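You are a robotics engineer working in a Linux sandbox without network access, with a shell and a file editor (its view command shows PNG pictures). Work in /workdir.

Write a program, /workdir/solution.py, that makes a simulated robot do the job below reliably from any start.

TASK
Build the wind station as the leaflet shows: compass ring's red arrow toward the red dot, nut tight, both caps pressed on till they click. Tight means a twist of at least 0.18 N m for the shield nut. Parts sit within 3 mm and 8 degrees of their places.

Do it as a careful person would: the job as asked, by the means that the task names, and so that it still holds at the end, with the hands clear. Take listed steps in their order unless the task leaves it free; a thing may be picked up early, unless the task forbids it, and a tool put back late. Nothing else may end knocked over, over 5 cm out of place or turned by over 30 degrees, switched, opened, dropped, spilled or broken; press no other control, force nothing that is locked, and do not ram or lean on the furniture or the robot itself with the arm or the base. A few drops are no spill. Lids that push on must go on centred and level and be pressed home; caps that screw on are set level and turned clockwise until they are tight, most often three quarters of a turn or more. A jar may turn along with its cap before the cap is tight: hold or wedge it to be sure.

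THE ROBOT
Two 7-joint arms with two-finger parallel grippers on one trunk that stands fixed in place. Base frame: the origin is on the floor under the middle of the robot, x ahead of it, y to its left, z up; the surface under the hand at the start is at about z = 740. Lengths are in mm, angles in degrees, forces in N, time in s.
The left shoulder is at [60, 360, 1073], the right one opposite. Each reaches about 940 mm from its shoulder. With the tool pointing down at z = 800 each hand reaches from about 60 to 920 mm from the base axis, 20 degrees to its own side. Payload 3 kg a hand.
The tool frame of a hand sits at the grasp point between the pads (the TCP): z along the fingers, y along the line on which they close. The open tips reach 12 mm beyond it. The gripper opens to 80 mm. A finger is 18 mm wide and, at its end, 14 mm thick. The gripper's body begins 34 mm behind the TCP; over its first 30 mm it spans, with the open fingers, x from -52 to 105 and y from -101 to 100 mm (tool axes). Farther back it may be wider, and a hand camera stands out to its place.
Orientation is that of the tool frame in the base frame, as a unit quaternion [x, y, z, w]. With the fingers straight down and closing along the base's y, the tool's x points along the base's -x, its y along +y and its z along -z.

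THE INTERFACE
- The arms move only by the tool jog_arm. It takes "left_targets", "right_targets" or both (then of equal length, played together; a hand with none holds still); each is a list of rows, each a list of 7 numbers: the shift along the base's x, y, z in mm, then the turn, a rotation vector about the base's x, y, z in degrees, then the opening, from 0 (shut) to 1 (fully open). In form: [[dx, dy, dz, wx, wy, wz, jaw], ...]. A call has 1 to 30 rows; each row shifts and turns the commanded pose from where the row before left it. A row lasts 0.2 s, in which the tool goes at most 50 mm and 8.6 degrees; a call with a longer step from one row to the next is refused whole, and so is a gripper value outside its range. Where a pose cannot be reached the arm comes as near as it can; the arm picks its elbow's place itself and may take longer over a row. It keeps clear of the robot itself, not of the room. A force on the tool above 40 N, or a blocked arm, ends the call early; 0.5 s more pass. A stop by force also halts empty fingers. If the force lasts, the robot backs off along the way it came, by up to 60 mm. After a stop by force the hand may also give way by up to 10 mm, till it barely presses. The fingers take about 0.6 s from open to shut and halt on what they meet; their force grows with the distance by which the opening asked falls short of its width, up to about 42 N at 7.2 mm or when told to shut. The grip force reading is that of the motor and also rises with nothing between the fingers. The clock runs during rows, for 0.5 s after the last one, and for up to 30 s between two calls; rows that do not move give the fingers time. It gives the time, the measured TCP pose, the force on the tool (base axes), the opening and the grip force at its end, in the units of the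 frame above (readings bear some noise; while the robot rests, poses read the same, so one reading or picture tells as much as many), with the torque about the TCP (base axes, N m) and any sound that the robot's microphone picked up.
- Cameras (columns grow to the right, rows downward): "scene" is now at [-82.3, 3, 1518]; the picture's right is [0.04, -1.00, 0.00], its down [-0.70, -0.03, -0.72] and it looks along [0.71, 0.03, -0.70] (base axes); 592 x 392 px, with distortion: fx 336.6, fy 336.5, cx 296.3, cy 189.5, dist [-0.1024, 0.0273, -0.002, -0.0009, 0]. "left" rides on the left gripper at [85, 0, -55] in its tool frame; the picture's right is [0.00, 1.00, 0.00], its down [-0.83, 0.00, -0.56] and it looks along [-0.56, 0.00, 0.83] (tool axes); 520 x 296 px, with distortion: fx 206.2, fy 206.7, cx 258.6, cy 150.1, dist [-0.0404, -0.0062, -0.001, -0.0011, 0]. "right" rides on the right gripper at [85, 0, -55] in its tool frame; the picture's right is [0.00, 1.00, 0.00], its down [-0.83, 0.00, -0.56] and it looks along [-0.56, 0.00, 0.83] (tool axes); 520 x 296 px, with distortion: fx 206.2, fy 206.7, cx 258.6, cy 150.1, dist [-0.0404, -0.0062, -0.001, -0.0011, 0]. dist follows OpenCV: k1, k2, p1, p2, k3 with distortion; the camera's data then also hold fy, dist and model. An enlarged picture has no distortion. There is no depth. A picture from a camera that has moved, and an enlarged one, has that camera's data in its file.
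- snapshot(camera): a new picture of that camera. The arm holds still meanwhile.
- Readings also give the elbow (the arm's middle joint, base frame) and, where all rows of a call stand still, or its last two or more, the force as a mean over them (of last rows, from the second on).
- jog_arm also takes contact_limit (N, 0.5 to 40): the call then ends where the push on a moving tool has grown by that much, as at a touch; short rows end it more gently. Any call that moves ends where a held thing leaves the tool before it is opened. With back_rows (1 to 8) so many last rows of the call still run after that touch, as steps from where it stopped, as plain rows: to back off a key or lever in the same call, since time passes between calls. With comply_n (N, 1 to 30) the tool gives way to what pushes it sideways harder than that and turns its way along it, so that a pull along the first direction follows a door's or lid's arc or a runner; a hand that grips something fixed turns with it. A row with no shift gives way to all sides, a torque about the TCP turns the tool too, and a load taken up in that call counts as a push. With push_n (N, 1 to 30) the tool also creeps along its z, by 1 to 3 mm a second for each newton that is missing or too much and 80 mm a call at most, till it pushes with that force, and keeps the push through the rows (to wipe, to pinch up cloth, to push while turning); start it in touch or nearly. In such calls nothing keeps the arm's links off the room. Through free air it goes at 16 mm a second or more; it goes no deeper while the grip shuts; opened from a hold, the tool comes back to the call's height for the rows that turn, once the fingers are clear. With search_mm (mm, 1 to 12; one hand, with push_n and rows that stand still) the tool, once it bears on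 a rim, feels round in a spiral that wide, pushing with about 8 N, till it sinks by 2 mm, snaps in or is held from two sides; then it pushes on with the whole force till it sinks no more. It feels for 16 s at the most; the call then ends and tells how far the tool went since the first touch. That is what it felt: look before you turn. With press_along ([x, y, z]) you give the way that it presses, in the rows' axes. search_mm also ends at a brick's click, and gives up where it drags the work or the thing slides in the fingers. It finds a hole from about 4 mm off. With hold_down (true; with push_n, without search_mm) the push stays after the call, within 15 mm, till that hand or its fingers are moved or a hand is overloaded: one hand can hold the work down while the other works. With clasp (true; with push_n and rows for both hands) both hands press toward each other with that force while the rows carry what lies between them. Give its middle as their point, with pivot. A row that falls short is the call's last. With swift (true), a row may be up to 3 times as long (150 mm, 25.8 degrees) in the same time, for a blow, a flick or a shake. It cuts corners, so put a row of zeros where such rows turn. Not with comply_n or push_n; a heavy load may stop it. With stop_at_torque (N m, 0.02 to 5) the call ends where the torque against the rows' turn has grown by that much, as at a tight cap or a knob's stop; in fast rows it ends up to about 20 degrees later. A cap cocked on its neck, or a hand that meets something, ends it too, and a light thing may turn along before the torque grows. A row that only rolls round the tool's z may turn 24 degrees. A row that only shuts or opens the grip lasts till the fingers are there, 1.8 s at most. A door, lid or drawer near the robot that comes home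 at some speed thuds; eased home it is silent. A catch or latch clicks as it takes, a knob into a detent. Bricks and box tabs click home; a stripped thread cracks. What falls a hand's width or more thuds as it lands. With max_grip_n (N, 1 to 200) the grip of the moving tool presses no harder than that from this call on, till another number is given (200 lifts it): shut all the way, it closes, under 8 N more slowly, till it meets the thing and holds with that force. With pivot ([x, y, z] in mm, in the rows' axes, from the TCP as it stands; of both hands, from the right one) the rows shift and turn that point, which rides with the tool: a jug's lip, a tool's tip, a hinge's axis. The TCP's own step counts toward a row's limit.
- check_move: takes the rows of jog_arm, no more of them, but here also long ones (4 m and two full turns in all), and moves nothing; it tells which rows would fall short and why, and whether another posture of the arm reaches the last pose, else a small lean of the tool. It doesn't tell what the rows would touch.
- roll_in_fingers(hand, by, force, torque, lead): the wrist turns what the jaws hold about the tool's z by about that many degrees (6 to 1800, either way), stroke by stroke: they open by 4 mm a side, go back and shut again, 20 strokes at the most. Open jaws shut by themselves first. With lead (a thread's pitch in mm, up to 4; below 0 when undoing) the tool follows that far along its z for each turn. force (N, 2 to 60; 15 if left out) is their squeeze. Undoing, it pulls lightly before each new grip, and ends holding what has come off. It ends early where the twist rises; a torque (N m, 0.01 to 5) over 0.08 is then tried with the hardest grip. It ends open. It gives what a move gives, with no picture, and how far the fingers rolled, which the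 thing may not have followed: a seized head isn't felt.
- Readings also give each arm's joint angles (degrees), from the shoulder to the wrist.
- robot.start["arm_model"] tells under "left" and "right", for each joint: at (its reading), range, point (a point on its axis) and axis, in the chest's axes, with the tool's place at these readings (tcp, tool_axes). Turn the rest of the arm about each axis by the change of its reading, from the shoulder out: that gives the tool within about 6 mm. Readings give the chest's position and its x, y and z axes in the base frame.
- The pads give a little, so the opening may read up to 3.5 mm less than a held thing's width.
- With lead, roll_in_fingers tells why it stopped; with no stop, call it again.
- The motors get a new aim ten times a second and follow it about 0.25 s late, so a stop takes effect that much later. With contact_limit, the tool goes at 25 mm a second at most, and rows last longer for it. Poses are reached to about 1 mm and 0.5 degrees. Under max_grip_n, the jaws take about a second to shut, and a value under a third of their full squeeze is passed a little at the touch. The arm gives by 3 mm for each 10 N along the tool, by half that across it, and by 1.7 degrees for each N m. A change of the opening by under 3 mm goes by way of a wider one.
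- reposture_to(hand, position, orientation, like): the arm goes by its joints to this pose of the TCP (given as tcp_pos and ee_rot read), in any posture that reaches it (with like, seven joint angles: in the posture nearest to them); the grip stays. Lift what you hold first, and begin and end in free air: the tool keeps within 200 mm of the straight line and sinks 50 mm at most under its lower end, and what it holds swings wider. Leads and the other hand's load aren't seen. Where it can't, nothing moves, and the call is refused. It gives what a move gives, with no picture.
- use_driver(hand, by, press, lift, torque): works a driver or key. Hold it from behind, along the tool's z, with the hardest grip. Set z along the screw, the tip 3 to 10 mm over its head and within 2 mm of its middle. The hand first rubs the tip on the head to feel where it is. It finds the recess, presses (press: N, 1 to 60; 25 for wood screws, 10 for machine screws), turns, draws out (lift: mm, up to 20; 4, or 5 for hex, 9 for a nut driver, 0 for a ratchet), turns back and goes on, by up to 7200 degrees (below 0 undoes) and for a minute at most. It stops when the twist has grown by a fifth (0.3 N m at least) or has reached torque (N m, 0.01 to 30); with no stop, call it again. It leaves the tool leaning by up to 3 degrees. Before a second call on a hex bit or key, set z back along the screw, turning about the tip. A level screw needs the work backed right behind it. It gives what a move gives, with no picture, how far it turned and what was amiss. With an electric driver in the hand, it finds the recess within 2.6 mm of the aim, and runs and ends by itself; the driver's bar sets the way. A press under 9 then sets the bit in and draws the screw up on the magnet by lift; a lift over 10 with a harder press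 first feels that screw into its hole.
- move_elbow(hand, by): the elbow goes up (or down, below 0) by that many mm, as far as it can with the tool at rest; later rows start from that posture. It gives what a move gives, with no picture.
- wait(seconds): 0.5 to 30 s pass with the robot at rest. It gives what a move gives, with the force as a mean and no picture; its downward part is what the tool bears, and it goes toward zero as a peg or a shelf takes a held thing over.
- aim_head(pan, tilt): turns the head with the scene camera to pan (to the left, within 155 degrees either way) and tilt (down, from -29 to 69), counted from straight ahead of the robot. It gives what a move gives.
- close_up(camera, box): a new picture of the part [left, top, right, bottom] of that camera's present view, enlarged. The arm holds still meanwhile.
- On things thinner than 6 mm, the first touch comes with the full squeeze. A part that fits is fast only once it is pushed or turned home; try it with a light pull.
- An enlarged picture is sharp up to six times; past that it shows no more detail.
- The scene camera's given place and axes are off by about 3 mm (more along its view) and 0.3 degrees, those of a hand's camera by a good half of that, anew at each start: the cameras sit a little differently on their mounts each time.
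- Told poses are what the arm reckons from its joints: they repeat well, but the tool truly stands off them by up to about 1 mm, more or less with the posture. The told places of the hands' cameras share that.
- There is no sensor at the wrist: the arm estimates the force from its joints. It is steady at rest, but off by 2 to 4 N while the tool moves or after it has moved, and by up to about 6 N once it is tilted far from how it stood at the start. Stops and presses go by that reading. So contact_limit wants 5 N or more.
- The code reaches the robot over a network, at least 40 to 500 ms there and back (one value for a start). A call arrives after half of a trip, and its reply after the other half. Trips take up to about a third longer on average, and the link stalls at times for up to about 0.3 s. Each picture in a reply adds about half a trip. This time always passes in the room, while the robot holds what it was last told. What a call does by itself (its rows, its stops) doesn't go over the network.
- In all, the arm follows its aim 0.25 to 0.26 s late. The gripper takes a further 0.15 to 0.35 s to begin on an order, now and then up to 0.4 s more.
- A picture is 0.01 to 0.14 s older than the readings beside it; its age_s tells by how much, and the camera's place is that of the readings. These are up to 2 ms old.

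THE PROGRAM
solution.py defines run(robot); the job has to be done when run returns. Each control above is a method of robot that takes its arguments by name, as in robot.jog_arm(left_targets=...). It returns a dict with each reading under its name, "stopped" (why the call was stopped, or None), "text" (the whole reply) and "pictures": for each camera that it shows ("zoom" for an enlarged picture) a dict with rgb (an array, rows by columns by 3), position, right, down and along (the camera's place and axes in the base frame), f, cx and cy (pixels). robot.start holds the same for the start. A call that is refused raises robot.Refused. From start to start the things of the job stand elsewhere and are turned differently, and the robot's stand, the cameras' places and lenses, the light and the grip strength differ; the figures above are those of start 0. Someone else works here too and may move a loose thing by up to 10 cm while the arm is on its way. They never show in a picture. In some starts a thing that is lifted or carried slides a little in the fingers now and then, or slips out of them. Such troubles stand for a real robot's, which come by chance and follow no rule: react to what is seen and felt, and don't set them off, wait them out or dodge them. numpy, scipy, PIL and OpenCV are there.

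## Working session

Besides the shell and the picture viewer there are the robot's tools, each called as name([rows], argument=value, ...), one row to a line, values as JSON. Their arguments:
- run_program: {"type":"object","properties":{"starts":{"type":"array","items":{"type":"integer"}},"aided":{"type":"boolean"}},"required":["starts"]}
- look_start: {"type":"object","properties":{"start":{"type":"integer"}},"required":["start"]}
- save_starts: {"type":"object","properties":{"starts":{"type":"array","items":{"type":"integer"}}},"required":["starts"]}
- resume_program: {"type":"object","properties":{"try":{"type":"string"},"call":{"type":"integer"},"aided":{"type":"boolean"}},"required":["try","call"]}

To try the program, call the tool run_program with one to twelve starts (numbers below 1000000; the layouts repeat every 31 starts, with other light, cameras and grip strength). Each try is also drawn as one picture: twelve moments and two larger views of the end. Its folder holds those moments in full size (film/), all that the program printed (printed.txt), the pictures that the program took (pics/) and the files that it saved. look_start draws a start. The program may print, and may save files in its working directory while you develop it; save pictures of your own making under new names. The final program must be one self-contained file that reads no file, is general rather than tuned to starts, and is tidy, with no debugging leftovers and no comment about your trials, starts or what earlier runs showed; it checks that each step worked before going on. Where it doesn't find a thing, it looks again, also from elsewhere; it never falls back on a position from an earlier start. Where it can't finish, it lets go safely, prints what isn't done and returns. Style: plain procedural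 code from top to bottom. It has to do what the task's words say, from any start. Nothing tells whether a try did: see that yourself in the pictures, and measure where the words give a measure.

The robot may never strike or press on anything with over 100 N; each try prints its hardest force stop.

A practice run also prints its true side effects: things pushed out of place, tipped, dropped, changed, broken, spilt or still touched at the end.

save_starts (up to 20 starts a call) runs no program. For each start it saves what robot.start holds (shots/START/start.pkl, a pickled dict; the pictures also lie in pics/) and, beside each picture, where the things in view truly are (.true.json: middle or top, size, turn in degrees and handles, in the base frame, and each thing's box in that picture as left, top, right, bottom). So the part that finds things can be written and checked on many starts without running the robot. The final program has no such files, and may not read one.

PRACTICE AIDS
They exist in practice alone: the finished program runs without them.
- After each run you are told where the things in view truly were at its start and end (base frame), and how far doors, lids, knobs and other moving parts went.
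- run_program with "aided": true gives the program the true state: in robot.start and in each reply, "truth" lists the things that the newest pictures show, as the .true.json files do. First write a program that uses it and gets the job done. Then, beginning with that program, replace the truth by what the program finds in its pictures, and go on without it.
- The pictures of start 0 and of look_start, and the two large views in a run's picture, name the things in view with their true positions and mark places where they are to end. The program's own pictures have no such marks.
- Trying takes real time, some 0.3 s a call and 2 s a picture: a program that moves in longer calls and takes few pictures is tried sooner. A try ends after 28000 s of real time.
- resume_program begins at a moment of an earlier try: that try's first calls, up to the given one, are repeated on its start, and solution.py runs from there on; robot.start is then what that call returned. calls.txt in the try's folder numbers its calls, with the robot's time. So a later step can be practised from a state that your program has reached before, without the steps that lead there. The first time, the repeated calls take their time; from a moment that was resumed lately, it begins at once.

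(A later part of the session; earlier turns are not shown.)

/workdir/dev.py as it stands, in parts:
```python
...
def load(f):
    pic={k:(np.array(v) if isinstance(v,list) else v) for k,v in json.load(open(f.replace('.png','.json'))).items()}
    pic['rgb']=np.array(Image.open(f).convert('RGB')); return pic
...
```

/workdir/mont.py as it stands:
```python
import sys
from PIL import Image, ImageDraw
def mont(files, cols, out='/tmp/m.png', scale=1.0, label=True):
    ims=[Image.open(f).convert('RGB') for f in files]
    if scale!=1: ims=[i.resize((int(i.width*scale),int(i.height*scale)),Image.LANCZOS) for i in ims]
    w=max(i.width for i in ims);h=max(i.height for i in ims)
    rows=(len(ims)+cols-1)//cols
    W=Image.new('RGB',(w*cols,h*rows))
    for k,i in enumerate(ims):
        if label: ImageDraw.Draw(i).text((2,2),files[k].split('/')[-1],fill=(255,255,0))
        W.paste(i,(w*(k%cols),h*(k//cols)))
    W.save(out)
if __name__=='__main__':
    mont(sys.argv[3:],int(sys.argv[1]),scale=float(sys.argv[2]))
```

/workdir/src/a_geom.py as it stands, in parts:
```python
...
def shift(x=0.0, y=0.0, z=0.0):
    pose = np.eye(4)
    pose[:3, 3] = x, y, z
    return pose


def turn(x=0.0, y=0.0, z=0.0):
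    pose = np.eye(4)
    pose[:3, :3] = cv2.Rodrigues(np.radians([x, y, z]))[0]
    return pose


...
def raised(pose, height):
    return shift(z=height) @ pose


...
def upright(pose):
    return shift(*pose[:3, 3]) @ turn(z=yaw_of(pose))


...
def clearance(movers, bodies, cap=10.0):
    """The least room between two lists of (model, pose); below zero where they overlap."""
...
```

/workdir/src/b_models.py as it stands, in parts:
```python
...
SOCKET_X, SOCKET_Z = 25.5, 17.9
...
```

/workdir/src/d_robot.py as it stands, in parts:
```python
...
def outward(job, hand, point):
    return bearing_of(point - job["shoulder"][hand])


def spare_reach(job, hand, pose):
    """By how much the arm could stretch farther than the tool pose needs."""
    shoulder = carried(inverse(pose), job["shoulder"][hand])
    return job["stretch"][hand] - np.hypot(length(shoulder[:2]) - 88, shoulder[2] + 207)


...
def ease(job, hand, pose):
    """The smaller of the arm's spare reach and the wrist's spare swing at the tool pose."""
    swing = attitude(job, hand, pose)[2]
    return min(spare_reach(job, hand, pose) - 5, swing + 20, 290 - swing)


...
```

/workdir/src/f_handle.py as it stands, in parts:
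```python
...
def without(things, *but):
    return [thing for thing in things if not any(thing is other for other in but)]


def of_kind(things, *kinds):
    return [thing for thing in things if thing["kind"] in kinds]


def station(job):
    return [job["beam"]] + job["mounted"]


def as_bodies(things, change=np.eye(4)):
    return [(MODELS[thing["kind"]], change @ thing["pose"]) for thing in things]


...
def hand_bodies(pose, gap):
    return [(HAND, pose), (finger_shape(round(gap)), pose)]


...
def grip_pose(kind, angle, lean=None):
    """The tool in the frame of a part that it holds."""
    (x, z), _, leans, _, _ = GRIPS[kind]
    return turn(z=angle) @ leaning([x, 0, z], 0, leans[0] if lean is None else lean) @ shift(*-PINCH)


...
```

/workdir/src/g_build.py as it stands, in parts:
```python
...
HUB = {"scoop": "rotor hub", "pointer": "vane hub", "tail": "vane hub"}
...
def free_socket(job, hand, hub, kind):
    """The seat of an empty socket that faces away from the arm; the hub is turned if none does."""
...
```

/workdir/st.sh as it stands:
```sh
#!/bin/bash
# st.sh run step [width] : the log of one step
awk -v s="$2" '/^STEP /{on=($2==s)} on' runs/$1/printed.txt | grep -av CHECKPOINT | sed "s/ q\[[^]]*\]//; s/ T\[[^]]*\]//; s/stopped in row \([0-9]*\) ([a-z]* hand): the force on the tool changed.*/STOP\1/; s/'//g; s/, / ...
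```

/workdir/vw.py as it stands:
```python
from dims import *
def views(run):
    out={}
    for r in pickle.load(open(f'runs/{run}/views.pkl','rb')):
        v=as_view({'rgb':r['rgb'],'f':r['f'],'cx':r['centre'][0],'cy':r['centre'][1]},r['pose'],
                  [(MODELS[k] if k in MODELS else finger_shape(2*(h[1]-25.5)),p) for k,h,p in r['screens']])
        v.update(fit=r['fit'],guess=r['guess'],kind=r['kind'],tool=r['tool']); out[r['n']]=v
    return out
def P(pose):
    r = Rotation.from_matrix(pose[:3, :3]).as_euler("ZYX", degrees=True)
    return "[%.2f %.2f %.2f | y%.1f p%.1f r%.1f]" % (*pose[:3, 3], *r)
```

View /tmp/m.png

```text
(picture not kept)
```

```bash
cd /workdir; for s in 0 1 3 7; do echo == $s; grep -a "FIT [12] " runs/014_start$s/printed.txt; for k in 9 10 13; do ./st.sh 014_start$s $k | grep -a "FIT\|PART\|GOAL" | cut -c1-110| head -8; done; done; python3 mont.py 2 1.5 runs/014_start{1,3}/f00{1,2}.jpg
```

```text
== 0
   FIT 1 other 0.69 [0.08 -1.96 -0.81 | y-0.0 p0.0 r0.0] d=[0.08, -1.96, -0.81, 0.01, 0.0, -0.01]
   FIT 2 other 0.73 [1.11 0.21 -2.69 | y-0.0 p0.0 r0.0] d=[1.11, 0.21, -2.69, 0.02, 0.0, -0.01]
FIT 46 bearing 0.87 [635.88 61.20 749.83 | y0.0 p0.0 r0.0] d=[-0.8,-2.09,-0.17,0.0,0.0,0.0]
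FIT 47 beam 0.66 [827.91 -36.77 739.27 | y-89.9 p0.0 r0.0] d=[0.09,-0.59,0.0,0.0,0.0,0.34]
FIT 48 bearing 0.94 [-8.60 0.13 13.02 | y-16.1 p-21.7 r-173.7] d=[-0.99,-0.43,0.16,0.02,-0.56,0.01]
GOAL [830.49 97.64 820.60 | y-14.7 p-22.6 r179.8]
PART [-137.08 -0.41 65.81 | y90.0 p0.1 r0.1]
FIT 49 bearing 0.89 [827.57 98.28 805.23 | y0.1 p0.1 r0.3] d=[-0.03,0.05,-2.05,0.25,0.11,0.0]
FIT 50 rotor hub 0.72 [621.90 157.57 739.94 | y43.7 p0.0 r0.0] d=[-1.98,-2.59,-0.06,0.0,0.0,0.23]
FIT 51 beam 0.63 [827.04 -36.81 739.27 | y-90.1 p0.0 r0.0] d=[-0.87,-0.03,0.0,0.0,0.0,-0.25]
FIT 52 rotor hub 0.69 [19.71 -0.47 23.31 | y-61.6 p-7.0 r-167.0] d=[-0.25,-0.45,0.83,0.32,0.65,-0.55]
GOAL [803.16 104.64 829.78 | y-15.9 p-14.8 r179.9]
PART [-137.30 0.65 72.92 | y135.9 p-0.4 r-1.1]
FIT 53 rotor hub 0.77 [827.62 98.10 812.24 | y45.7 p-0.4 r0.5] d=[0.3,-0.1,-2.04,0.62,0.08,0.83]
FIT 54 rotor hub 0.75 [827.56 97.94 812.27 | y45.9 p0.0 r0.0] d=[0.23,-0.25,0.0,0.0,0.0,0.99]
FIT 64 cap 0.86 [620.49 -38.07 749.69 | y0.0 p0.0 r0.0] d=[-1.83,-1.94,-0.31,0.0,0.0,0.0]
FIT 65 beam 0.64 [826.31 -36.78 739.27 | y-90.5 p0.0 r0.0] d=[-1.37,-0.9,0.0,0.0,0.0,-0.2]
FIT 66 cap 0.85 [-8.75 0.09 15.10 | y-31.3 p-15.6 r-170.7] d=[-1.5,0.5,0.31,0.05,-0.16,0.05]
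GOAL [830.93 97.34 857.35 | y-15.5 p-18.1 r180.0]
PART [-137.28 -0.07 100.74 | y104.8 p-0.2 r-0.0]
FIT 67 cap 0.89 [827.39 98.08 837.71 | y14.5 p-0.0 r0.2] d=[-0.02,-0.13,-1.56,0.18,0.03,0.0]
== 1
   FIT 1 other 0.71 [-0.53 1.30 -0.45 | y0.0 p0.0 r-0.0] d=[-0.53, 1.3, -0.45, -0.05, 0.0, 0.02]
   FIT 2 other 0.72 [0.99 -0.10 0.49 | y-0.0 p0.0 r0.0] d=[0.99, -0.1, 0.49, 0.02, 0.0, -0.01]
FIT 45 bearing 0.84 [594.24 73.37 749.76 | y0.0 p0.0 r0.0] d=[-1.46,1.13,-0.24,0.0,0.0,0.0]
FIT 46 beam 0.73 [816.79 -38.70 738.62 | y-89.7 p0.0 r0.0] d=[-1.99,2.6,0.0,0.0,0.0,0.2]
FIT 47 bearing 0.31 [-5.62 -1.42 13.23 | y-31.8 p-18.4 r-169.3] d=[2.12,-1.41,-0.07,0.01,0.84,-0.0]
FIT 50 bearing 0.83 [595.41 74.36 749.71 | y0.0 p0.0 r0.0] d=[-1.31,1.36,-0.29,0.0,0.0,0.0]
FIT 51 beam 0.72 [816.89 -38.71 738.62 | y-89.6 p0.0 r0.0] d=[0.1,-0.01,0.0,0.0,0.0,0.03]
FIT 52 bearing 0.95 [-5.66 0.03 14.20 | y-32.3 p-19.5 r-168.5] d=[1.36,-0.33,1.2,-0.14,-0.58,-0.17]
GOAL [815.78 96.28 819.91 | y-15.1 p-22.5 r-179.6]
PART [-132.19 1.03 65.99 | y104.9 p-0.1 r-0.1]
FIT 54 rotor hub 0.75 [611.32 174.53 739.64 | y35.2 p0.0 r0.0] d=[-1.72,1.23,-0.36,0.0,0.0,-0.08]
FIT 55 beam 0.61 [816.71 -38.53 738.62 | y-89.7 p0.0 r0.0] d=[-0.19,0.17,0.0,0.0,0.0,-0.07]
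FIT 56 rotor hub 0.72 [22.00 0.23 23.77 | y-60.5 p-7.8 r-167.1] d=[1.83,0.15,1.12,-0.28,0.24,0.56]
GOAL [789.46 103.34 828.89 | y-14.4 p-15.0 r-179.7]
PART [-132.11 1.42 72.33 | y134.4 p-0.1 r-0.3]
FIT 57 rotor hub 0.83 [816.20 96.25 811.46 | y45.1 p0.2 r0.4] d=[0.22,-0.21,-2.16,0.12,0.45,-0.23]
FIT 58 rotor hub 0.78 [816.38 96.22 811.62 | y45.0 p0.0 r0.0] d=[0.39,-0.24,0.0,0.0,0.0,-0.3]
FIT 68 cap 0.88 [603.36 -24.82 749.67 | y0.0 p0.0 r0.0] d=[-2.17,2.66,-0.33,0.0,0.0,0.0]
FIT 69 beam 0.59 [816.85 -38.69 738.62 | y-89.7 p0.0 r0.0] d=[-0.87,2.17,0.0,0.0,0.0,0.15]
FIT 70 cap 0.92 [-6.35 0.01 16.00 | y-31.4 p-15.6 r-170.5] d=[0.77,0.41,1.25,-0.11,-0.14,-0.1]
GOAL [817.17 96.09 856.80 | y-14.8 p-18.2 r179.9]
PART [-132.79 0.81 99.50 | y104.6 p-0.0 r0.3]
FIT 71 cap 0.88 [815.73 96.30 836.93 | y15.3 p0.6 r0.2] d=[-0.42,-0.01,-1.69,0.02,0.59,-0.0]
== 3
   FIT 1 other 0.71 [-0.43 -0.45 -0.44 | y0.0 p0.0 r-0.1] d=[-0.43, -0.45, -0.44, -0.07, 0.0, 0.05]
   FIT 2 other 0.71 [-0.40 1.05 -0.29 | y-0.0 p0.0 r0.0] d=[-0.4, 1.05, -0.29, 0.02, 0.0, -0.01]
FIT 44 bearing 0.86 [640.08 56.39 750.11 | y0.0 p0.0 r0.0] d=[4.59,-0.5,0.11,0.0,0.0,0.0]
FIT 45 beam 0.60 [831.58 -28.80 739.66 | y-90.1 p0.0 r0.0] d=[0.61,0.35,0.0,0.0,0.0,-0.11]
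FIT 46 bearing 0.95 [-7.83 0.11 13.17 | y-32.1 p-20.0 r-168.2] d=[-1.18,0.42,-0.09,-0.02,-0.95,-0.01]
GOAL [833.74 105.72 820.85 | y-15.1 p-23.1 r-179.8]
PART [-133.42 -2.07 65.96 | y104.8 p0.2 r-0.2]
FIT 47 bearing 0.91 [832.13 106.45 806.28 | y14.9 p0.2 r0.4] d=[0.36,0.26,-1.38,0.29,0.3,0.0]
FIT 48 rotor hub 0.85 [640.74 139.48 739.90 | y19.1 p0.0 r0.0] d=[1.93,-0.33,-0.1,0.0,0.0,-0.04]
FIT 49 beam 0.51 [831.31 -28.92 739.66 | y-90.2 p0.0 r0.0] d=[-0.27,-0.12,0.0,0.0,0.0,-0.09]
FIT 50 rotor hub 0.71 [18.48 0.48 22.89 | y61.2 p-7.4 r167.0] d=[-2.57,0.64,0.21,-0.09,0.18,0.34]
GOAL [808.87 112.64 830.01 | y-14.8 p-14.9 r179.9]
PART [-133.31 -1.99 72.57 | y14.5 p-0.7 r0.6]
FIT 51 rotor hub 0.78 [832.16 106.41 812.92 | y-75.9 p0.4 r-0.4] d=[0.46,0.33,-1.74,0.29,0.48,-0.7]
FIT 52 rotor hub 0.80 [832.22 106.37 812.66 | y-75.8 p0.0 r0.0] d=[0.52,0.29,0.0,0.0,0.0,-0.61]
FIT 62 cap 0.91 [636.54 -42.48 750.01 | y0.0 p0.0 r0.0] d=[4.2,0.92,0.01,0.0,0.0,0.0]
FIT 63 beam 0.70 [831.70 -28.79 739.66 | y-90.1 p0.0 r0.0] d=[1.03,0.25,0.0,0.0,0.0,-0.18]
FIT 64 cap 0.87 [-9.19 0.05 15.49 | y-31.4 p-15.4 r-170.6] d=[-1.86,0.05,0.32,-0.07,-0.17,-0.06]
GOAL [835.76 105.25 858.23 | y-15.2 p-18.0 r179.9]
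PART [-133.81 -2.26 98.87 | y104.9 p0.0 r-0.1]
FIT 65 cap 0.91 [831.85 106.61 838.37 | y14.9 p0.2 r0.3] d=[-0.06,0.4,-1.29,0.19,0.29,0.0]
== 7
   FIT 1 other 0.62 [0.03 -1.22 -0.18 | y-0.1 p0.0 r0.1] d=[0.03, -1.22, -0.18, 0.11, 0.0, -0.08]
   FIT 2 other 0.68 [0.96 0.11 -2.78 | y-0.0 p0.0 r0.0] d=[0.96, 0.11, -2.78, 0.03, 0.0, -0.01]
FIT 43 bearing 0.86 [644.48 43.51 749.82 | y0.0 p0.0 r0.0] d=[3.08,-3.74,-0.18,0.0,0.0,0.0]
FIT 44 beam 0.49 [826.71 -36.28 739.09 | y-89.9 p0.0 r0.0] d=[0.43,-1.34,0.0,0.0,0.0,-0.04]
FIT 45 bearing 0.92 [-7.02 0.07 13.53 | y-15.9 p-21.6 r-174.3] d=[0.32,0.02,0.35,0.0,-0.41,0.01]
GOAL [827.80 98.37 820.27 | y-14.8 p-22.3 r-179.7]
PART [-137.12 0.78 66.52 | y90.1 p-0.3 r-0.0]
FIT 46 bearing 0.90 [826.73 98.67 805.65 | y0.1 p0.1 r-0.2] d=[0.24,-0.05,-1.44,-0.19,0.13,-0.0]
FIT 47 rotor hub 0.76 [666.47 175.21 739.64 | y26.2 p0.0 r0.0] d=[3.01,-3.19,-0.36,0.0,0.0,0.46]
FIT 48 beam 0.68 [826.43 -35.93 739.09 | y-90.0 p0.0 r0.0] d=[-0.29,0.35,0.0,0.0,0.0,-0.07]
FIT 49 rotor hub 0.66 [22.70 -0.39 23.23 | y60.4 p-7.3 r167.5] d=[1.5,-0.07,0.7,0.21,0.37,-0.51]
GOAL [799.49 106.10 828.92 | y-15.4 p-14.4 r179.9]
PART [-137.12 0.98 73.62 | y14.9 p-0.1 r0.3]
FIT 50 rotor hub 0.73 [826.70 98.96 812.35 | y-76.6 p0.2 r-0.3] d=[0.34,-0.11,-1.73,0.12,0.31,-1.64]
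FIT 51 rotor hub 0.74 [826.63 98.89 812.09 | y-76.6 p0.0 r0.0] d=[0.26,-0.18,0.0,0.0,0.0,-1.64]
FIT 61 cap 0.87 [634.35 -57.00 749.77 | y0.0 p0.0 r0.0] d=[2.53,-4.14,-0.23,0.0,0.0,0.0]
FIT 62 beam 0.55 [825.83 -36.18 739.09 | y-90.2 p0.0 r0.0] d=[-1.93,-0.82,0.0,0.0,0.0,0.04]
FIT 63 cap 0.34 [-9.10 -0.24 14.73 | y-31.2 p-16.3 r-170.3] d=[-1.98,0.25,0.09,0.0,-0.72,0.01]
GOAL [829.92 97.60 856.97 | y-15.0 p-18.9 r180.0]
PART [-136.84 1.87 102.21 | y105.1 p-0.4 r0.0]
FIT 66 cap 0.87 [631.75 -57.02 749.79 | y0.0 p0.0 r0.0] d=[2.86,-2.69,-0.21,0.0,0.0,0.0]
FIT 67 beam 0.61 [825.18 -35.82 739.09 | y-90.0 p0.0 r0.0] d=[-0.66,0.36,0.0,0.0,0.0,0.23]
FIT 68 cap 0.83 [-8.59 0.00 14.96 | y-31.3 p-15.6 r-170.7] d=[-1.14,0.2,0.44,0.02,-0.11,0.02]
```

View /tmp/m.png

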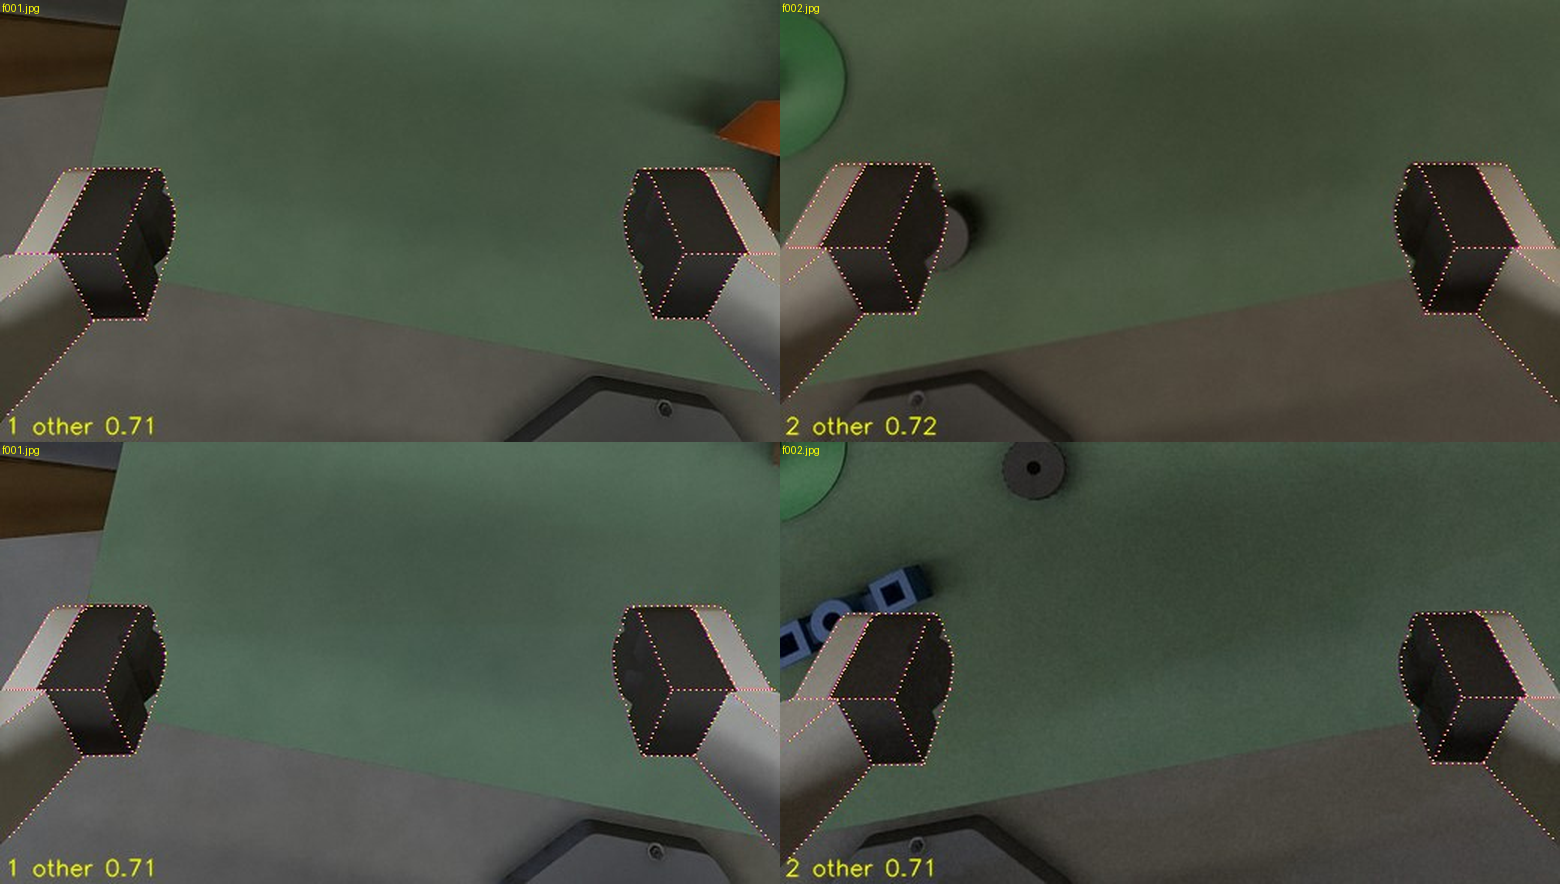

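```bash
cd /workdir && awk -v s=10 '/^STEP /{on=($2==s)} on' runs/014_start1/printed.txt | sed "s/, /,/g; s/^ *//" | cut -c1-150; awk -v s=10 '/^STEP /{on=($2==s)} on' runs/014_start3/printed.txt | sed "s/, /,/g; s/^ *//" | cut -c1-150; awk -v s=11 '/^STEP /{on=($2==s)} on' runs/014_start3/printed.txt | sed "s/, /,/g; s/^ *//" | cut -c1-150
```

```text
STEP 10 mount ['left','rotor hub',-135.0]
PLAN left rotor hub [589.46 184.17 756.42 | y-24.7 p-15.0 r180.0] [790.88 102.85 828.04 | y-14.6 p-15.0 r180.0]
701.3 l jog [590.0,184.5,806.6] F[-1.0,0.4,-0.1] T[-0.01,0.14,-0.17] w80.0 g0 q[-14,31,25,130,-51,11,-148]  
FIT 54 rotor hub 0.75 [611.32 174.53 739.64 | y35.2 p0.0 r0.0] d=[-1.72,1.23,-0.36,0.0,0.0,-0.08]
705.5 l jog [588.4,185.6,756.0] F[0.2,0.3,0.2] T[-0.14,0.29,-0.11] w30.4 g0 q[-6,38,16,126,-59,6,-140] {'contact_limit': 9} 
706.7 l jog [588.3,185.3,756.2] F[0.1,0.7,-0.1] T[-0.19,0.27,-0.14] w16.8 g23 q[-6,38,16,126,-59,6,-141]  
708.4 l jog [588.3,185.4,781.9] F[-0.2,1.4,-0.5] T[-0.27,0.27,-0.21] w16.8 g23 q[-11,34,21,128,-56,8,-145]  
710.6 l jog [745.4,115.0,877.0] F[-1.0,-0.3,0.3] T[-0.19,0.2,-0.24] w16.8 g23 q[-8,44,32,95,-39,35,-152]  
FIT 55 beam 0.61 [816.71 -38.53 738.62 | y-89.7 p0.0 r0.0] d=[-0.19,0.17,0.0,0.0,0.0,-0.07]
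712.5 l jog [791.7,103.2,870.6] F[-1.4,0.8,0.5] T[-0.27,0.21,-0.18] w16.8 g23 q[-4,52,31,81,-38,41,-155]  
FIT 56 rotor hub 0.72 [22.00 0.23 23.77 | y-60.5 p-7.8 r-167.1] d=[1.83,0.15,1.12,-0.28,0.24,0.56]
GOAL [789.46 103.34 828.89 | y-14.4 p-15.0 r-179.7]
713.9 l jog [790.0,103.1,867.0] F[-0.5,0.7,-0.3] T[-0.21,0.28,-0.25] w16.8 g22 q[-4,52,31,81,-38,40,-154]  
714.9 l jog [790.3,102.8,866.0] F[-0.5,1.1,-0.5] T[-0.28,0.26,-0.24] w16.8 g23 q[-3,53,30,80,-38,42,-154]  
716.0 l jog [789.3,103.8,866.1] F[-0.2,1.1,-0.2] T[-0.31,0.27,-0.21] w16.8 g23 q[-4,52,30,81,-38,41,-154]  
717.0 l jog [789.3,103.7,866.1] F[-0.2,1.4,0.0] T[-0.33,0.29,-0.22] w16.8 g23 q[-4,52,30,81,-38,41,-154]  
719.1 l jog [789.4,103.3,862.6] F[-0.9,1.3,1.7] T[-0.34,0.27,-0.23] w16.8 g23 q[-4,53,30,81,-38,40,-154] {'contact_limit': 8} stopped in row 7 (left h
725.9 l jog [790.9,100.8,828.1] F[-1.1,0.5,1.4] T[-0.07,0.16,-0.11] w16.8 g23 q[-2,56,29,79,-39,38,-154] {'search_mm': 2.5,'push_n': 6,'press_along': 
>> the left tool went since the first touch: [1.2,-2.4,-34.3]
PART [-132.11 1.42 72.33 | y134.4 p-0.1 r-0.3]
728.1 l jog [790.5,101.0,850.1] F[-0.6,1.1,-0.6] T[-0.21,0.15,-0.19] w25.8 g0 q[-3,54,30,80,-38,39,-155]  
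730.2 l jog [790.9,101.2,875.2] F[-0.9,0.7,-0.7] T[-0.12,0.2,-0.23] w80.0 g0 q[-4,52,31,81,-37,41,-155]  
FIT 57 rotor hub 0.83 [816.20 96.25 811.46 | y45.1 p0.2 r0.4] d=[0.22,-0.21,-2.16,0.12,0.45,-0.23]
FIT 58 rotor hub 0.78 [816.38 96.22 811.62 | y45.0 p0.0 r0.0] d=[0.39,-0.24,0.0,0.0,0.0,-0.3]
733.3 l wai [790.9,101.0,875.1] F[-0.9,1.0,-0.2] T[-0.14,0.22,-0.22] w80.0 g0 q[-4,52,31,81,-37,41,-155] {'seconds': 0.5} 
CHECKPOINT 11 clock 733.3
STEP 10 mount ['left','rotor hub',-135.0]
PLAN left rotor hub [633.90 114.31 756.42 | y79.1 p-15.0 r180.0] [806.69 112.95 829.08 | y-15.1 p-15.0 r180.0]
498.2 l jog [634.6,114.6,806.8] F[0.6,-0.9,1.9] T[-0.19,-0.08,-0.09] w79.9 g0 q[10,39,17,105,-36,47,-50]  
FIT 48 rotor hub 0.85 [640.74 139.48 739.90 | y19.1 p0.0 r0.0] d=[1.93,-0.33,-0.1,0.0,0.0,-0.04]
502.7 l jog [635.9,113.6,756.2] F[-0.4,1.4,1.8] T[-0.43,-0.14,-0.08] w30.3 g0 q[12,45,15,102,-38,44,-48] {'contact_limit': 9} 
504.0 l jog [635.9,113.7,756.3] F[-0.5,1.5,1.8] T[-0.43,-0.05,-0.11] w16.6 g31 q[12,45,15,102,-38,44,-48]  
505.7 l jog [636.2,114.1,782.2] F[0.2,1.4,-0.2] T[-0.32,0.13,-0.24] w16.6 g31 q[11,42,16,103,-37,46,-49]  
509.4 l jog [760.5,125.7,878.5] F[1.0,0.8,0.1] T[-0.3,-0.01,-0.09] w16.6 g31 q[-13,48,38,92,-45,39,-151]  
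FIT 49 beam 0.51 [831.31 -28.92 739.66 | y-90.2 p0.0 r0.0] d=[-0.27,-0.12,0.0,0.0,0.0,-0.09]
511.4 l jog [806.5,112.4,872.0] F[0.3,1.5,0.5] T[-0.27,0.03,-0.13] w16.6 g31 q[-8,57,37,76,-43,45,-155]  
FIT 50 rotor hub 0.71 [18.48 0.48 22.89 | y61.2 p-7.4 r167.0] d=[-2.57,0.64,0.21,-0.09,0.18,0.34]
GOAL [808.87 112.64 830.01 | y-14.8 p-14.9 r179.9]
512.9 l jog [809.4,112.6,867.2] F[0.5,1.8,0.5] T[-0.26,-0.01,-0.1] w16.6 g31 q[-8,58,37,75,-43,46,-156]  
514.0 l jog [809.5,112.5,867.5] F[0.6,1.7,0.8] T[-0.26,0.07,-0.04] w16.6 g31 q[-8,58,37,75,-43,46,-156]  
515.1 l jog [808.5,112.7,867.4] F[1.2,1.5,0.7] T[-0.2,-0.15,-0.05] w16.6 g31 q[-8,58,37,75,-43,45,-155]  
517.2 l jog [808.6,112.5,863.5] F[0.7,1.4,1.5] T[-0.06,0.07,-0.15] w16.6 g31 q[-8,58,37,76,-44,44,-155] {'contact_limit': 8} stopped in row 7 (left ha
523.1 l jog [806.7,111.3,829.2] F[0.6,1.0,2.5] T[-0.2,-0.08,-0.16] w16.6 g32 q[-7,61,35,75,-45,41,-154] {'search_mm': 2.5,'push_n': 6,'press_along': [
>> the left tool went since the first touch: [-2.2,-1.2,-34.5]
PART [-133.31 -1.99 72.57 | y14.5 p-0.7 r0.6]
525.2 l jog [806.9,111.5,851.2] F[0.7,1.2,0.9] T[-0.2,-0.02,-0.23] w25.9 g0 q[-7,58,36,76,-44,42,-155]  
527.1 l jog [806.4,111.4,875.4] F[0.6,0.3,1.9] T[-0.11,0.08,-0.18] w79.9 g0 q[-8,56,37,77,-43,44,-156]  
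FIT 51 rotor hub 0.78 [832.16 106.41 812.92 | y-75.9 p0.4 r-0.4] d=[0.46,0.33,-1.74,0.29,0.48,-0.7]
FIT 52 rotor hub 0.80 [832.22 106.37 812.66 | y-75.8 p0.0 r0.0] d=[0.52,0.29,0.0,0.0,0.0,-0.61]
530.2 l wai [806.5,111.4,875.5] F[0.7,0.4,1.7] T[-0.1,0.03,-0.12] w79.9 g0 q[-8,56,37,77,-43,44,-156] {'seconds': 0.5} 
CHECKPOINT 11 clock 530.2
STEP 11 mount ['right','vane hub',135.0]
PLAN right vane hub [642.45 -334.38 765.15 | y-74.2 p-20.0 r180.0] [833.00 -163.37 837.81 | y14.8 p-20.0 r180.0]
534.6 l jog [480.0,500.3,979.6] F[1.8,0.3,1.9] T[-0.17,0.06,-0.23] w79.9 g0 q[-60,-14,41,145,13,47,-138]  
537.3 r jog [642.5,-334.2,815.5] F[0.2,0.4,-1.4] T[-0.08,0.14,-0.01] w79.9 g0 q[12,29,-7,121,-33,30,-72]  
FIT 53 vane hub 0.93 [645.70 -331.39 739.71 | y105.9 p0.0 r0.0] d=[3.84,0.91,-0.29,0.0,0.0,0.13]
541.7 r jog [646.4,-333.3,764.7] F[1.0,0.6,0.6] T[0.02,0.02,0.13] w32.6 g0 q[12,37,-8,118,-35,26,-69] {'contact_limit': 9} 
543.0 r jog [646.4,-333.3,764.6] F[1.2,0.8,1.1] T[-0.06,0.01,0.1] w17.8 g30 q[12,37,-8,118,-35,26,-69]  
544.7 r jog [645.9,-333.4,790.5] F[0.6,-0.2,0.0] T[0.03,0.11,0.07] w17.8 g31 q[12,33,-7,119,-34,28,-70]  
548.4 r jog [786.1,-176.4,886.5] F[-0.2,-0.6,2.3] T[-0.02,0.01,-0.1] w17.8 g31 q[-10,44,28,93,-32,30,-163]  
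FIT 54 beam 0.78 [830.98 -28.89 739.66 | y-90.0 p0.0 r0.0] d=[-0.33,0.03,0.0,0.0,0.0,0.15]
550.4 r jog [833.1,-163.5,880.5] F[1.1,0.3,-0.9] T[-0.15,0.08,-0.05] w17.8 g31 q[-6,53,27,78,-32,36,-166]  
FIT 55 vane hub 0.85 [-11.23 0.07 23.00 | y-179.3 p19.5 r-179.5] d=[-0.89,-0.16,0.27,-0.01,0.3,-0.05]
GOAL [833.76 -163.15 838.09 | y15.6 p-19.5 r-179.7]
551.9 r jog [834.1,-162.7,875.5] F[0.7,0.1,-1.0] T[0.05,-0.02,-0.07] w17.8 g30 q[-6,54,27,77,-32,36,-166]  
553.0 r jog [833.0,-163.8,875.7] F[-0.9,-0.1,0.6] T[-0.01,-0.04,0.04] w17.8 g31 q[-6,54,27,78,-32,36,-165]  
554.0 r jog [834.0,-162.4,875.3] F[0.3,-1.3,2.8] T[0.08,0.05,0.09] w17.8 g31 q[-6,54,27,77,-32,36,-165]  
555.1 r jog [833.9,-163.6,875.5] F[0.9,-1.5,2.7] T[0.05,0.13,0.02] w17.8 g31 q[-6,54,27,77,-32,36,-165]  
558.6 r jog [833.1,-163.6,838.3] F[-3.1,-0.3,3.6] T[-0.05,0.12,0.01] w17.8 g31 q[-5,57,25,76,-33,33,-165] {'contact_limit': 8} 
PART [135.45 -0.67 73.21 | y-74.7 p-0.0 r-0.0]
560.7 r jog [833.9,-163.1,860.3] F[0.5,-0.2,0.5] T[-0.05,0.03,-0.05] w27.8 g0 q[-5,55,26,77,-33,35,-165]  
562.6 r jog [833.8,-163.2,885.2] F[1.2,-0.5,-0.3] T[-0.03,0.06,0.03] w79.9 g0 q[-6,53,27,77,-32,37,-165]  
FIT 56 vane hub 0.83 [830.74 -164.25 812.25 | y-165.1 p0.2 r-0.3] d=[-0.2,-0.36,-2.41,0.34,-0.15,-0.09]
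FIT 57 vane hub 0.86 [830.94 -164.23 812.66 | y-165.1 p0.0 r0.0] d=[0.01,-0.34,0.0,0.0,0.0,-0.11]
565.4 r wai [833.8,-163.7,885.2] F[0.9,-1.1,-0.2] T[0.1,0.0,0.09] w79.9 g0 q[-6,53,27,77,-32,37,-165] {'seconds': 0.5} 
CHECKPOINT 12 clock 565.4
```

```bash
cd /workdir && cat > d15.py <<'EOF'
from vw import *
V=views('014_start1'); print(P(V[56]['tool']),P(V[54]['tool']),P(V[57]['tool']))
V=views('014_start3'); print(P(V[50]['tool']),P(V[48]['tool']),P(V[55]['tool']))
for s in (0,1,3,7):
    ck=pickle.load(open(f'runs/014_start{s}/ck_01.pkl','rb'))
    for h in ('left','right'): print(s,h,P(ck['mount'][h]),P(ck['fix'][h]))
EOF
python3 d15.py; cat runs/014_start1/pics/000_left.json; python3 - <<'EOF'
import pickle
s=pickle.load(open('/workdir/shots/1/start.pkl','rb'))
print({k:v for k,v in s.items() if k not in('pictures','text','arm_model')}); print({k:{a:b for a,b in v.items() if a!='rgb'} for k,v in s['pictures'].items()})
EOF
```

```text
[790.50 105.42 870.86 | y-14.8 p-15.3 r-179.5] [589.03 186.94 806.28 | y-24.6 p-15.1 r-179.5] [789.87 103.52 875.01 | y-15.0 p-15.1 r-179.6]
[808.73 114.20 872.47 | y-15.2 p-15.2 r-180.0] [634.53 116.74 806.73 | y79.1 p-15.1 r180.0] [833.40 -162.52 880.19 | y16.4 p-19.6 r-179.6]
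0 left [85.20 -1.10 -55.70 | y90.1 p0.0 r-34.2] [1.96 -0.39 0.71 | y0.0 p0.0 r-0.0]
0 right [85.00 -0.54 -54.40 | y89.9 p0.1 r-34.3] [-0.22 -0.60 2.84 | y0.0 p0.0 r-0.0]
1 left [85.81 1.03 -55.63 | y90.0 p0.1 r-34.1] [-1.30 -0.70 0.07 | y-0.0 p-0.0 r-0.0]
1 right [85.11 0.28 -54.43 | y89.9 p0.1 r-34.2] [0.10 1.09 0.15 | y0.0 p0.0 r-0.0]
3 left [84.10 1.03 -55.50 | y90.0 p0.1 r-34.2] [0.45 -0.61 0.12 | y-0.1 p-0.0 r-0.0]
3 right [84.60 0.00 -54.40 | y90.1 p0.1 r-34.2] [-1.06 -0.49 0.02 | y0.0 p0.0 r-0.0]
7 left [85.50 -1.10 -55.40 | y90.0 p-0.1 r-34.3] [1.22 -0.07 0.17 | y0.1 p0.1 r0.0]
7 right [85.30 -0.21 -54.60 | y90.0 p-0.0 r-34.3] [-0.12 -0.78 2.84 | y0.0 p0.0 r-0.0]
{"position": [437.1, 199.0, 1087.9], "right": [0.0017, 1.0, 0.0026], "down": [0.8287, -0.0029, 0.5597], "along": [0.5597, 0.0012, -0.8287], "f": 206.2, "cx": 258.6, "cy": 150.1, "fy": 206.7, "dist": [-0.0404, -0.0062, -0.001, -0.0011, 0], "model": "radial", "age_s": 0.021}{'stopped': None, 'clock': 0.0, 'left_tcp_pos': [522.8, 197.8, 1032.1], 'left_ee_rot': [0.001, 1.0, 0.0, -0.001], 'left_force': [0.0, 0.0, 0.0], 'left_wrist_torque': [0.0, 0.0, 0.0], 'left_width': 80.0, 'left_grip_force': 0.0, 'left_joint angles': [14.5, -7.1, 4.7, 132.9, 0.7, 54.4, 18.6], 'left_elbow': [98.9, 343.2, 1396.9], 'right_tcp_pos': [576.7, -256.4, 1044.5], 'right_ee_rot': [0.002, 1.0, 0.002, -0.001], 'right_force': [0.0, 0.0, 0.0], 'right_wrist_torque': [0.0, 0.0, 0.0], 'right_width': 80.0, 'right_grip_force': 0.0, 'right_joint angles': [6.1, -1.9, 5.2, 124.9, 0.4, 57.0, 11.2], 'right_elbow': [130.9, -345.1, 1392.0], 'chest position': [-0.1, -0.2, 1072.8], 'chest axes': [[1.0, -0.0002, 0.0], [0.0002, 1.0, 0.0], [0.0, 0.0, 1.0]], 'head pan, tilt': [-0.2, 42.3]}
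{'scene': {'position': array([-8.0500e+01, -2.0000e-01,  1.5209e+03]), 'right': array([-0.0029, -1.    ,  0.    ]), 'down': array([-0.6727,  0.002 , -0.7399]), 'along': array([ 0.7399, -0.0021, -0.6727]), 'f': 257.4, 'cx': 296.3, 'cy': 189.5, 'fy': 257.3, 'dist': array([-0.1024,  0.0273, -0.002 , -0.0009,  0.    ]), 'model': 'radial', 'age_s': 0.027}, 'right': {'position': array([ 491.7, -256. , 1099.1]), 'right': array([0.0023, 1.    , 0.005 ]), 'down': array([ 0.8281, -0.0047,  0.5605]), 'along': array([ 0.5605,  0.0028, -0.8282]), 'f': 206.2, 'cx': 258.6, 'cy': 150.1, 'fy': 206.7, 'dist': array([-0.0404, -0.0062, -0.001 , -0.0011,  0.    ]), 'model': 'radial', 'age_s': 0.041}, 'left': {'position': array([ 437.1,  199. , 1087.9]), 'right': array([0.0017, 1.    , 0.0026]), 'down': array([ 0.8287, -0.0029,  0.5597]), 'along': array([ 0.5597,  0.0012, -0.8287]), 'f': 206.2, 'cx': 258.6, 'cy': 150.1, 'fy': 206.7, 'dist': array([-0.0404, -0.0062, -0.001 , -0.0011,  0.    ]), 'model': 'radial', 'age_s': 0.021}}
```

```bash
cd /workdir && cat > off.py <<'EOF'
from vw import *
import time
for f in 'd_robot e_survey f_handle g_build h_run'.split(): exec(open('src/%s.py'%f).read())
def ck(run,tag):
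    return pickle.load(open(f'runs/{run}/ck_{tag}.pkl','rb'))
EOF
cat > d16.py <<'EOF'
from off import *
for run,tag,hand,kind in (('014_start7','t2','left','scoop'),('014_start0','t2','right','tail'),('014_start1','16','left','scoop')):
    job=ck(run,tag); hub,=of_kind(job['mounted'],HUB[kind]); print(run,P(hub['pose']))
    seat=free_socket(job,hand,hub,kind)
    for lean in (27,21,15,10):
        g=grip_pose(kind,0,lean); o=[]
        for part in of_kind(job['things'],kind):
            T=upright(part['pose'])@g
            o.append((P(T),round(ease(job,hand,T)),[(t['kind'],round(c,1)) for t in without(station(job)+job['things'],part) if (c:=clearance(hand_bodies(T,27),as_bodies([t])))<8]))
        T=raised(seat,4)@g
        print(lean,o,'| seat',round(ease(job,hand,T)),round(spare_reach(job,hand,T)),[(t['kind'],round(c,1)) for t in station(job) if (c:=clearance(hand_bodies(T,21),as_bodies([t])))<8])
    ax=hub['pose'][:3,3]; out=outward(job,hand,ax)
    for lean in (0,-5,-10,-15):
        T=shift(*ax)@turn(z=out+180)@shift(SOCKET_X,0,SOCKET_Z)@grip_pose(kind,0,lean); print('near',lean,round(spare_reach(job,hand,T)))
EOF
python3 d16.py | sed 's/np.float64//g'
```

```text
014_start7 [825.45 101.46 812.09 | y-3.3 p0.0 r0.0]
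27 [('[711.02 228.95 786.44 | y115.2 p-27.0 r180.0]', 70, [('scoop', (-1.7)), ('scoop rack', (3.3))]), ('[779.07 265.02 786.44 | y119.7 p-27.0 r180.0]', 8, [('scoop', (-1.0)), ('scoop rack', (3.3))])] | seat 35 54 [('rotor hub', (7.0)), ('cap', (4.5))]
21 [('[710.57 229.93 786.29 | y115.2 p-21.0 r180.0]', 86, [('scoop', (5.0)), ('scoop rack', (3.2))]), ('[778.53 265.95 786.29 | y119.7 p-21.0 r180.0]', 24, [('scoop', (5.7)), ('scoop rack', (3.2))])] | seat 34 39 [('rotor hub', (6.9)), ('cap', (5.3))]
15 [('[710.12 230.88 786.02 | y115.2 p-15.0 r180.0]', 101, [('scoop rack', (3.2))]), ('[778.01 266.87 786.02 | y119.7 p-15.0 r180.0]', 40, [('scoop rack', (3.2))])] | seat 17 22 [('rotor hub', (6.9)), ('cap', (6.7))]
10 [('[709.75 231.65 785.72 | y115.2 p-10.0 r180.0]', 113, [('scoop rack', (3.1))]), ('[777.59 267.61 785.72 | y119.7 p-10.0 r180.0]', 52, [('scoop rack', (3.1))])] | seat 2 7 [('rotor hub', (6.8)), ('cap', (7.7))]
near 0 27
near -5 45
near -10 62
near -15 78
014_start0 [827.74 -170.24 812.27 | y1.4 p0.0 r0.0]
27 [('[749.11 -243.77 786.44 | y-99.3 p-27.0 r-180.0]', 60, [('cap', (5.0)), ('pointer', (-8.6)), ('vane rack', (3.3))])] | seat 32 72 [('vane hub', (7.0)), ('cap', (6.0))]
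21 [('[748.93 -244.83 786.29 | y-99.3 p-21.0 r180.0]', 70, [('pointer', (-4.6)), ('vane rack', (3.2))])] | seat 32 57 [('vane hub', (6.9)), ('cap', (7.5))]
15 [('[748.76 -245.87 786.02 | y-99.3 p-15.0 r-180.0]', 80, [('pointer', (3.7)), ('vane rack', (3.2))])] | seat 32 39 [('vane hub', (6.9))]
10 [('[748.62 -246.71 785.72 | y-99.3 p-10.0 r180.0]', 87, [('vane rack', (3.1))])] | seat 19 24 [('vane hub', (6.8))]
near 0 44
near -5 62
near -10 79
near -15 95
014_start1 [816.50 96.25 811.62 | y109.3 p0.0 r0.0]Traceback (most recent call last):
  File "/workdir/d16.py", line 4, in <module>
    seat=free_socket(job,hand,hub,kind)
  File "<string>", line 90, in free_socket
  File "<string>", line 70, in turn_hub
  File "<string>", line 45, in travel
  File "<string>", line 122, in move
  File "<string>", line 118, in feel
  File "<string>", line 95, in play
  File "<string>", line 29, in call
KeyError: 'robot'
```

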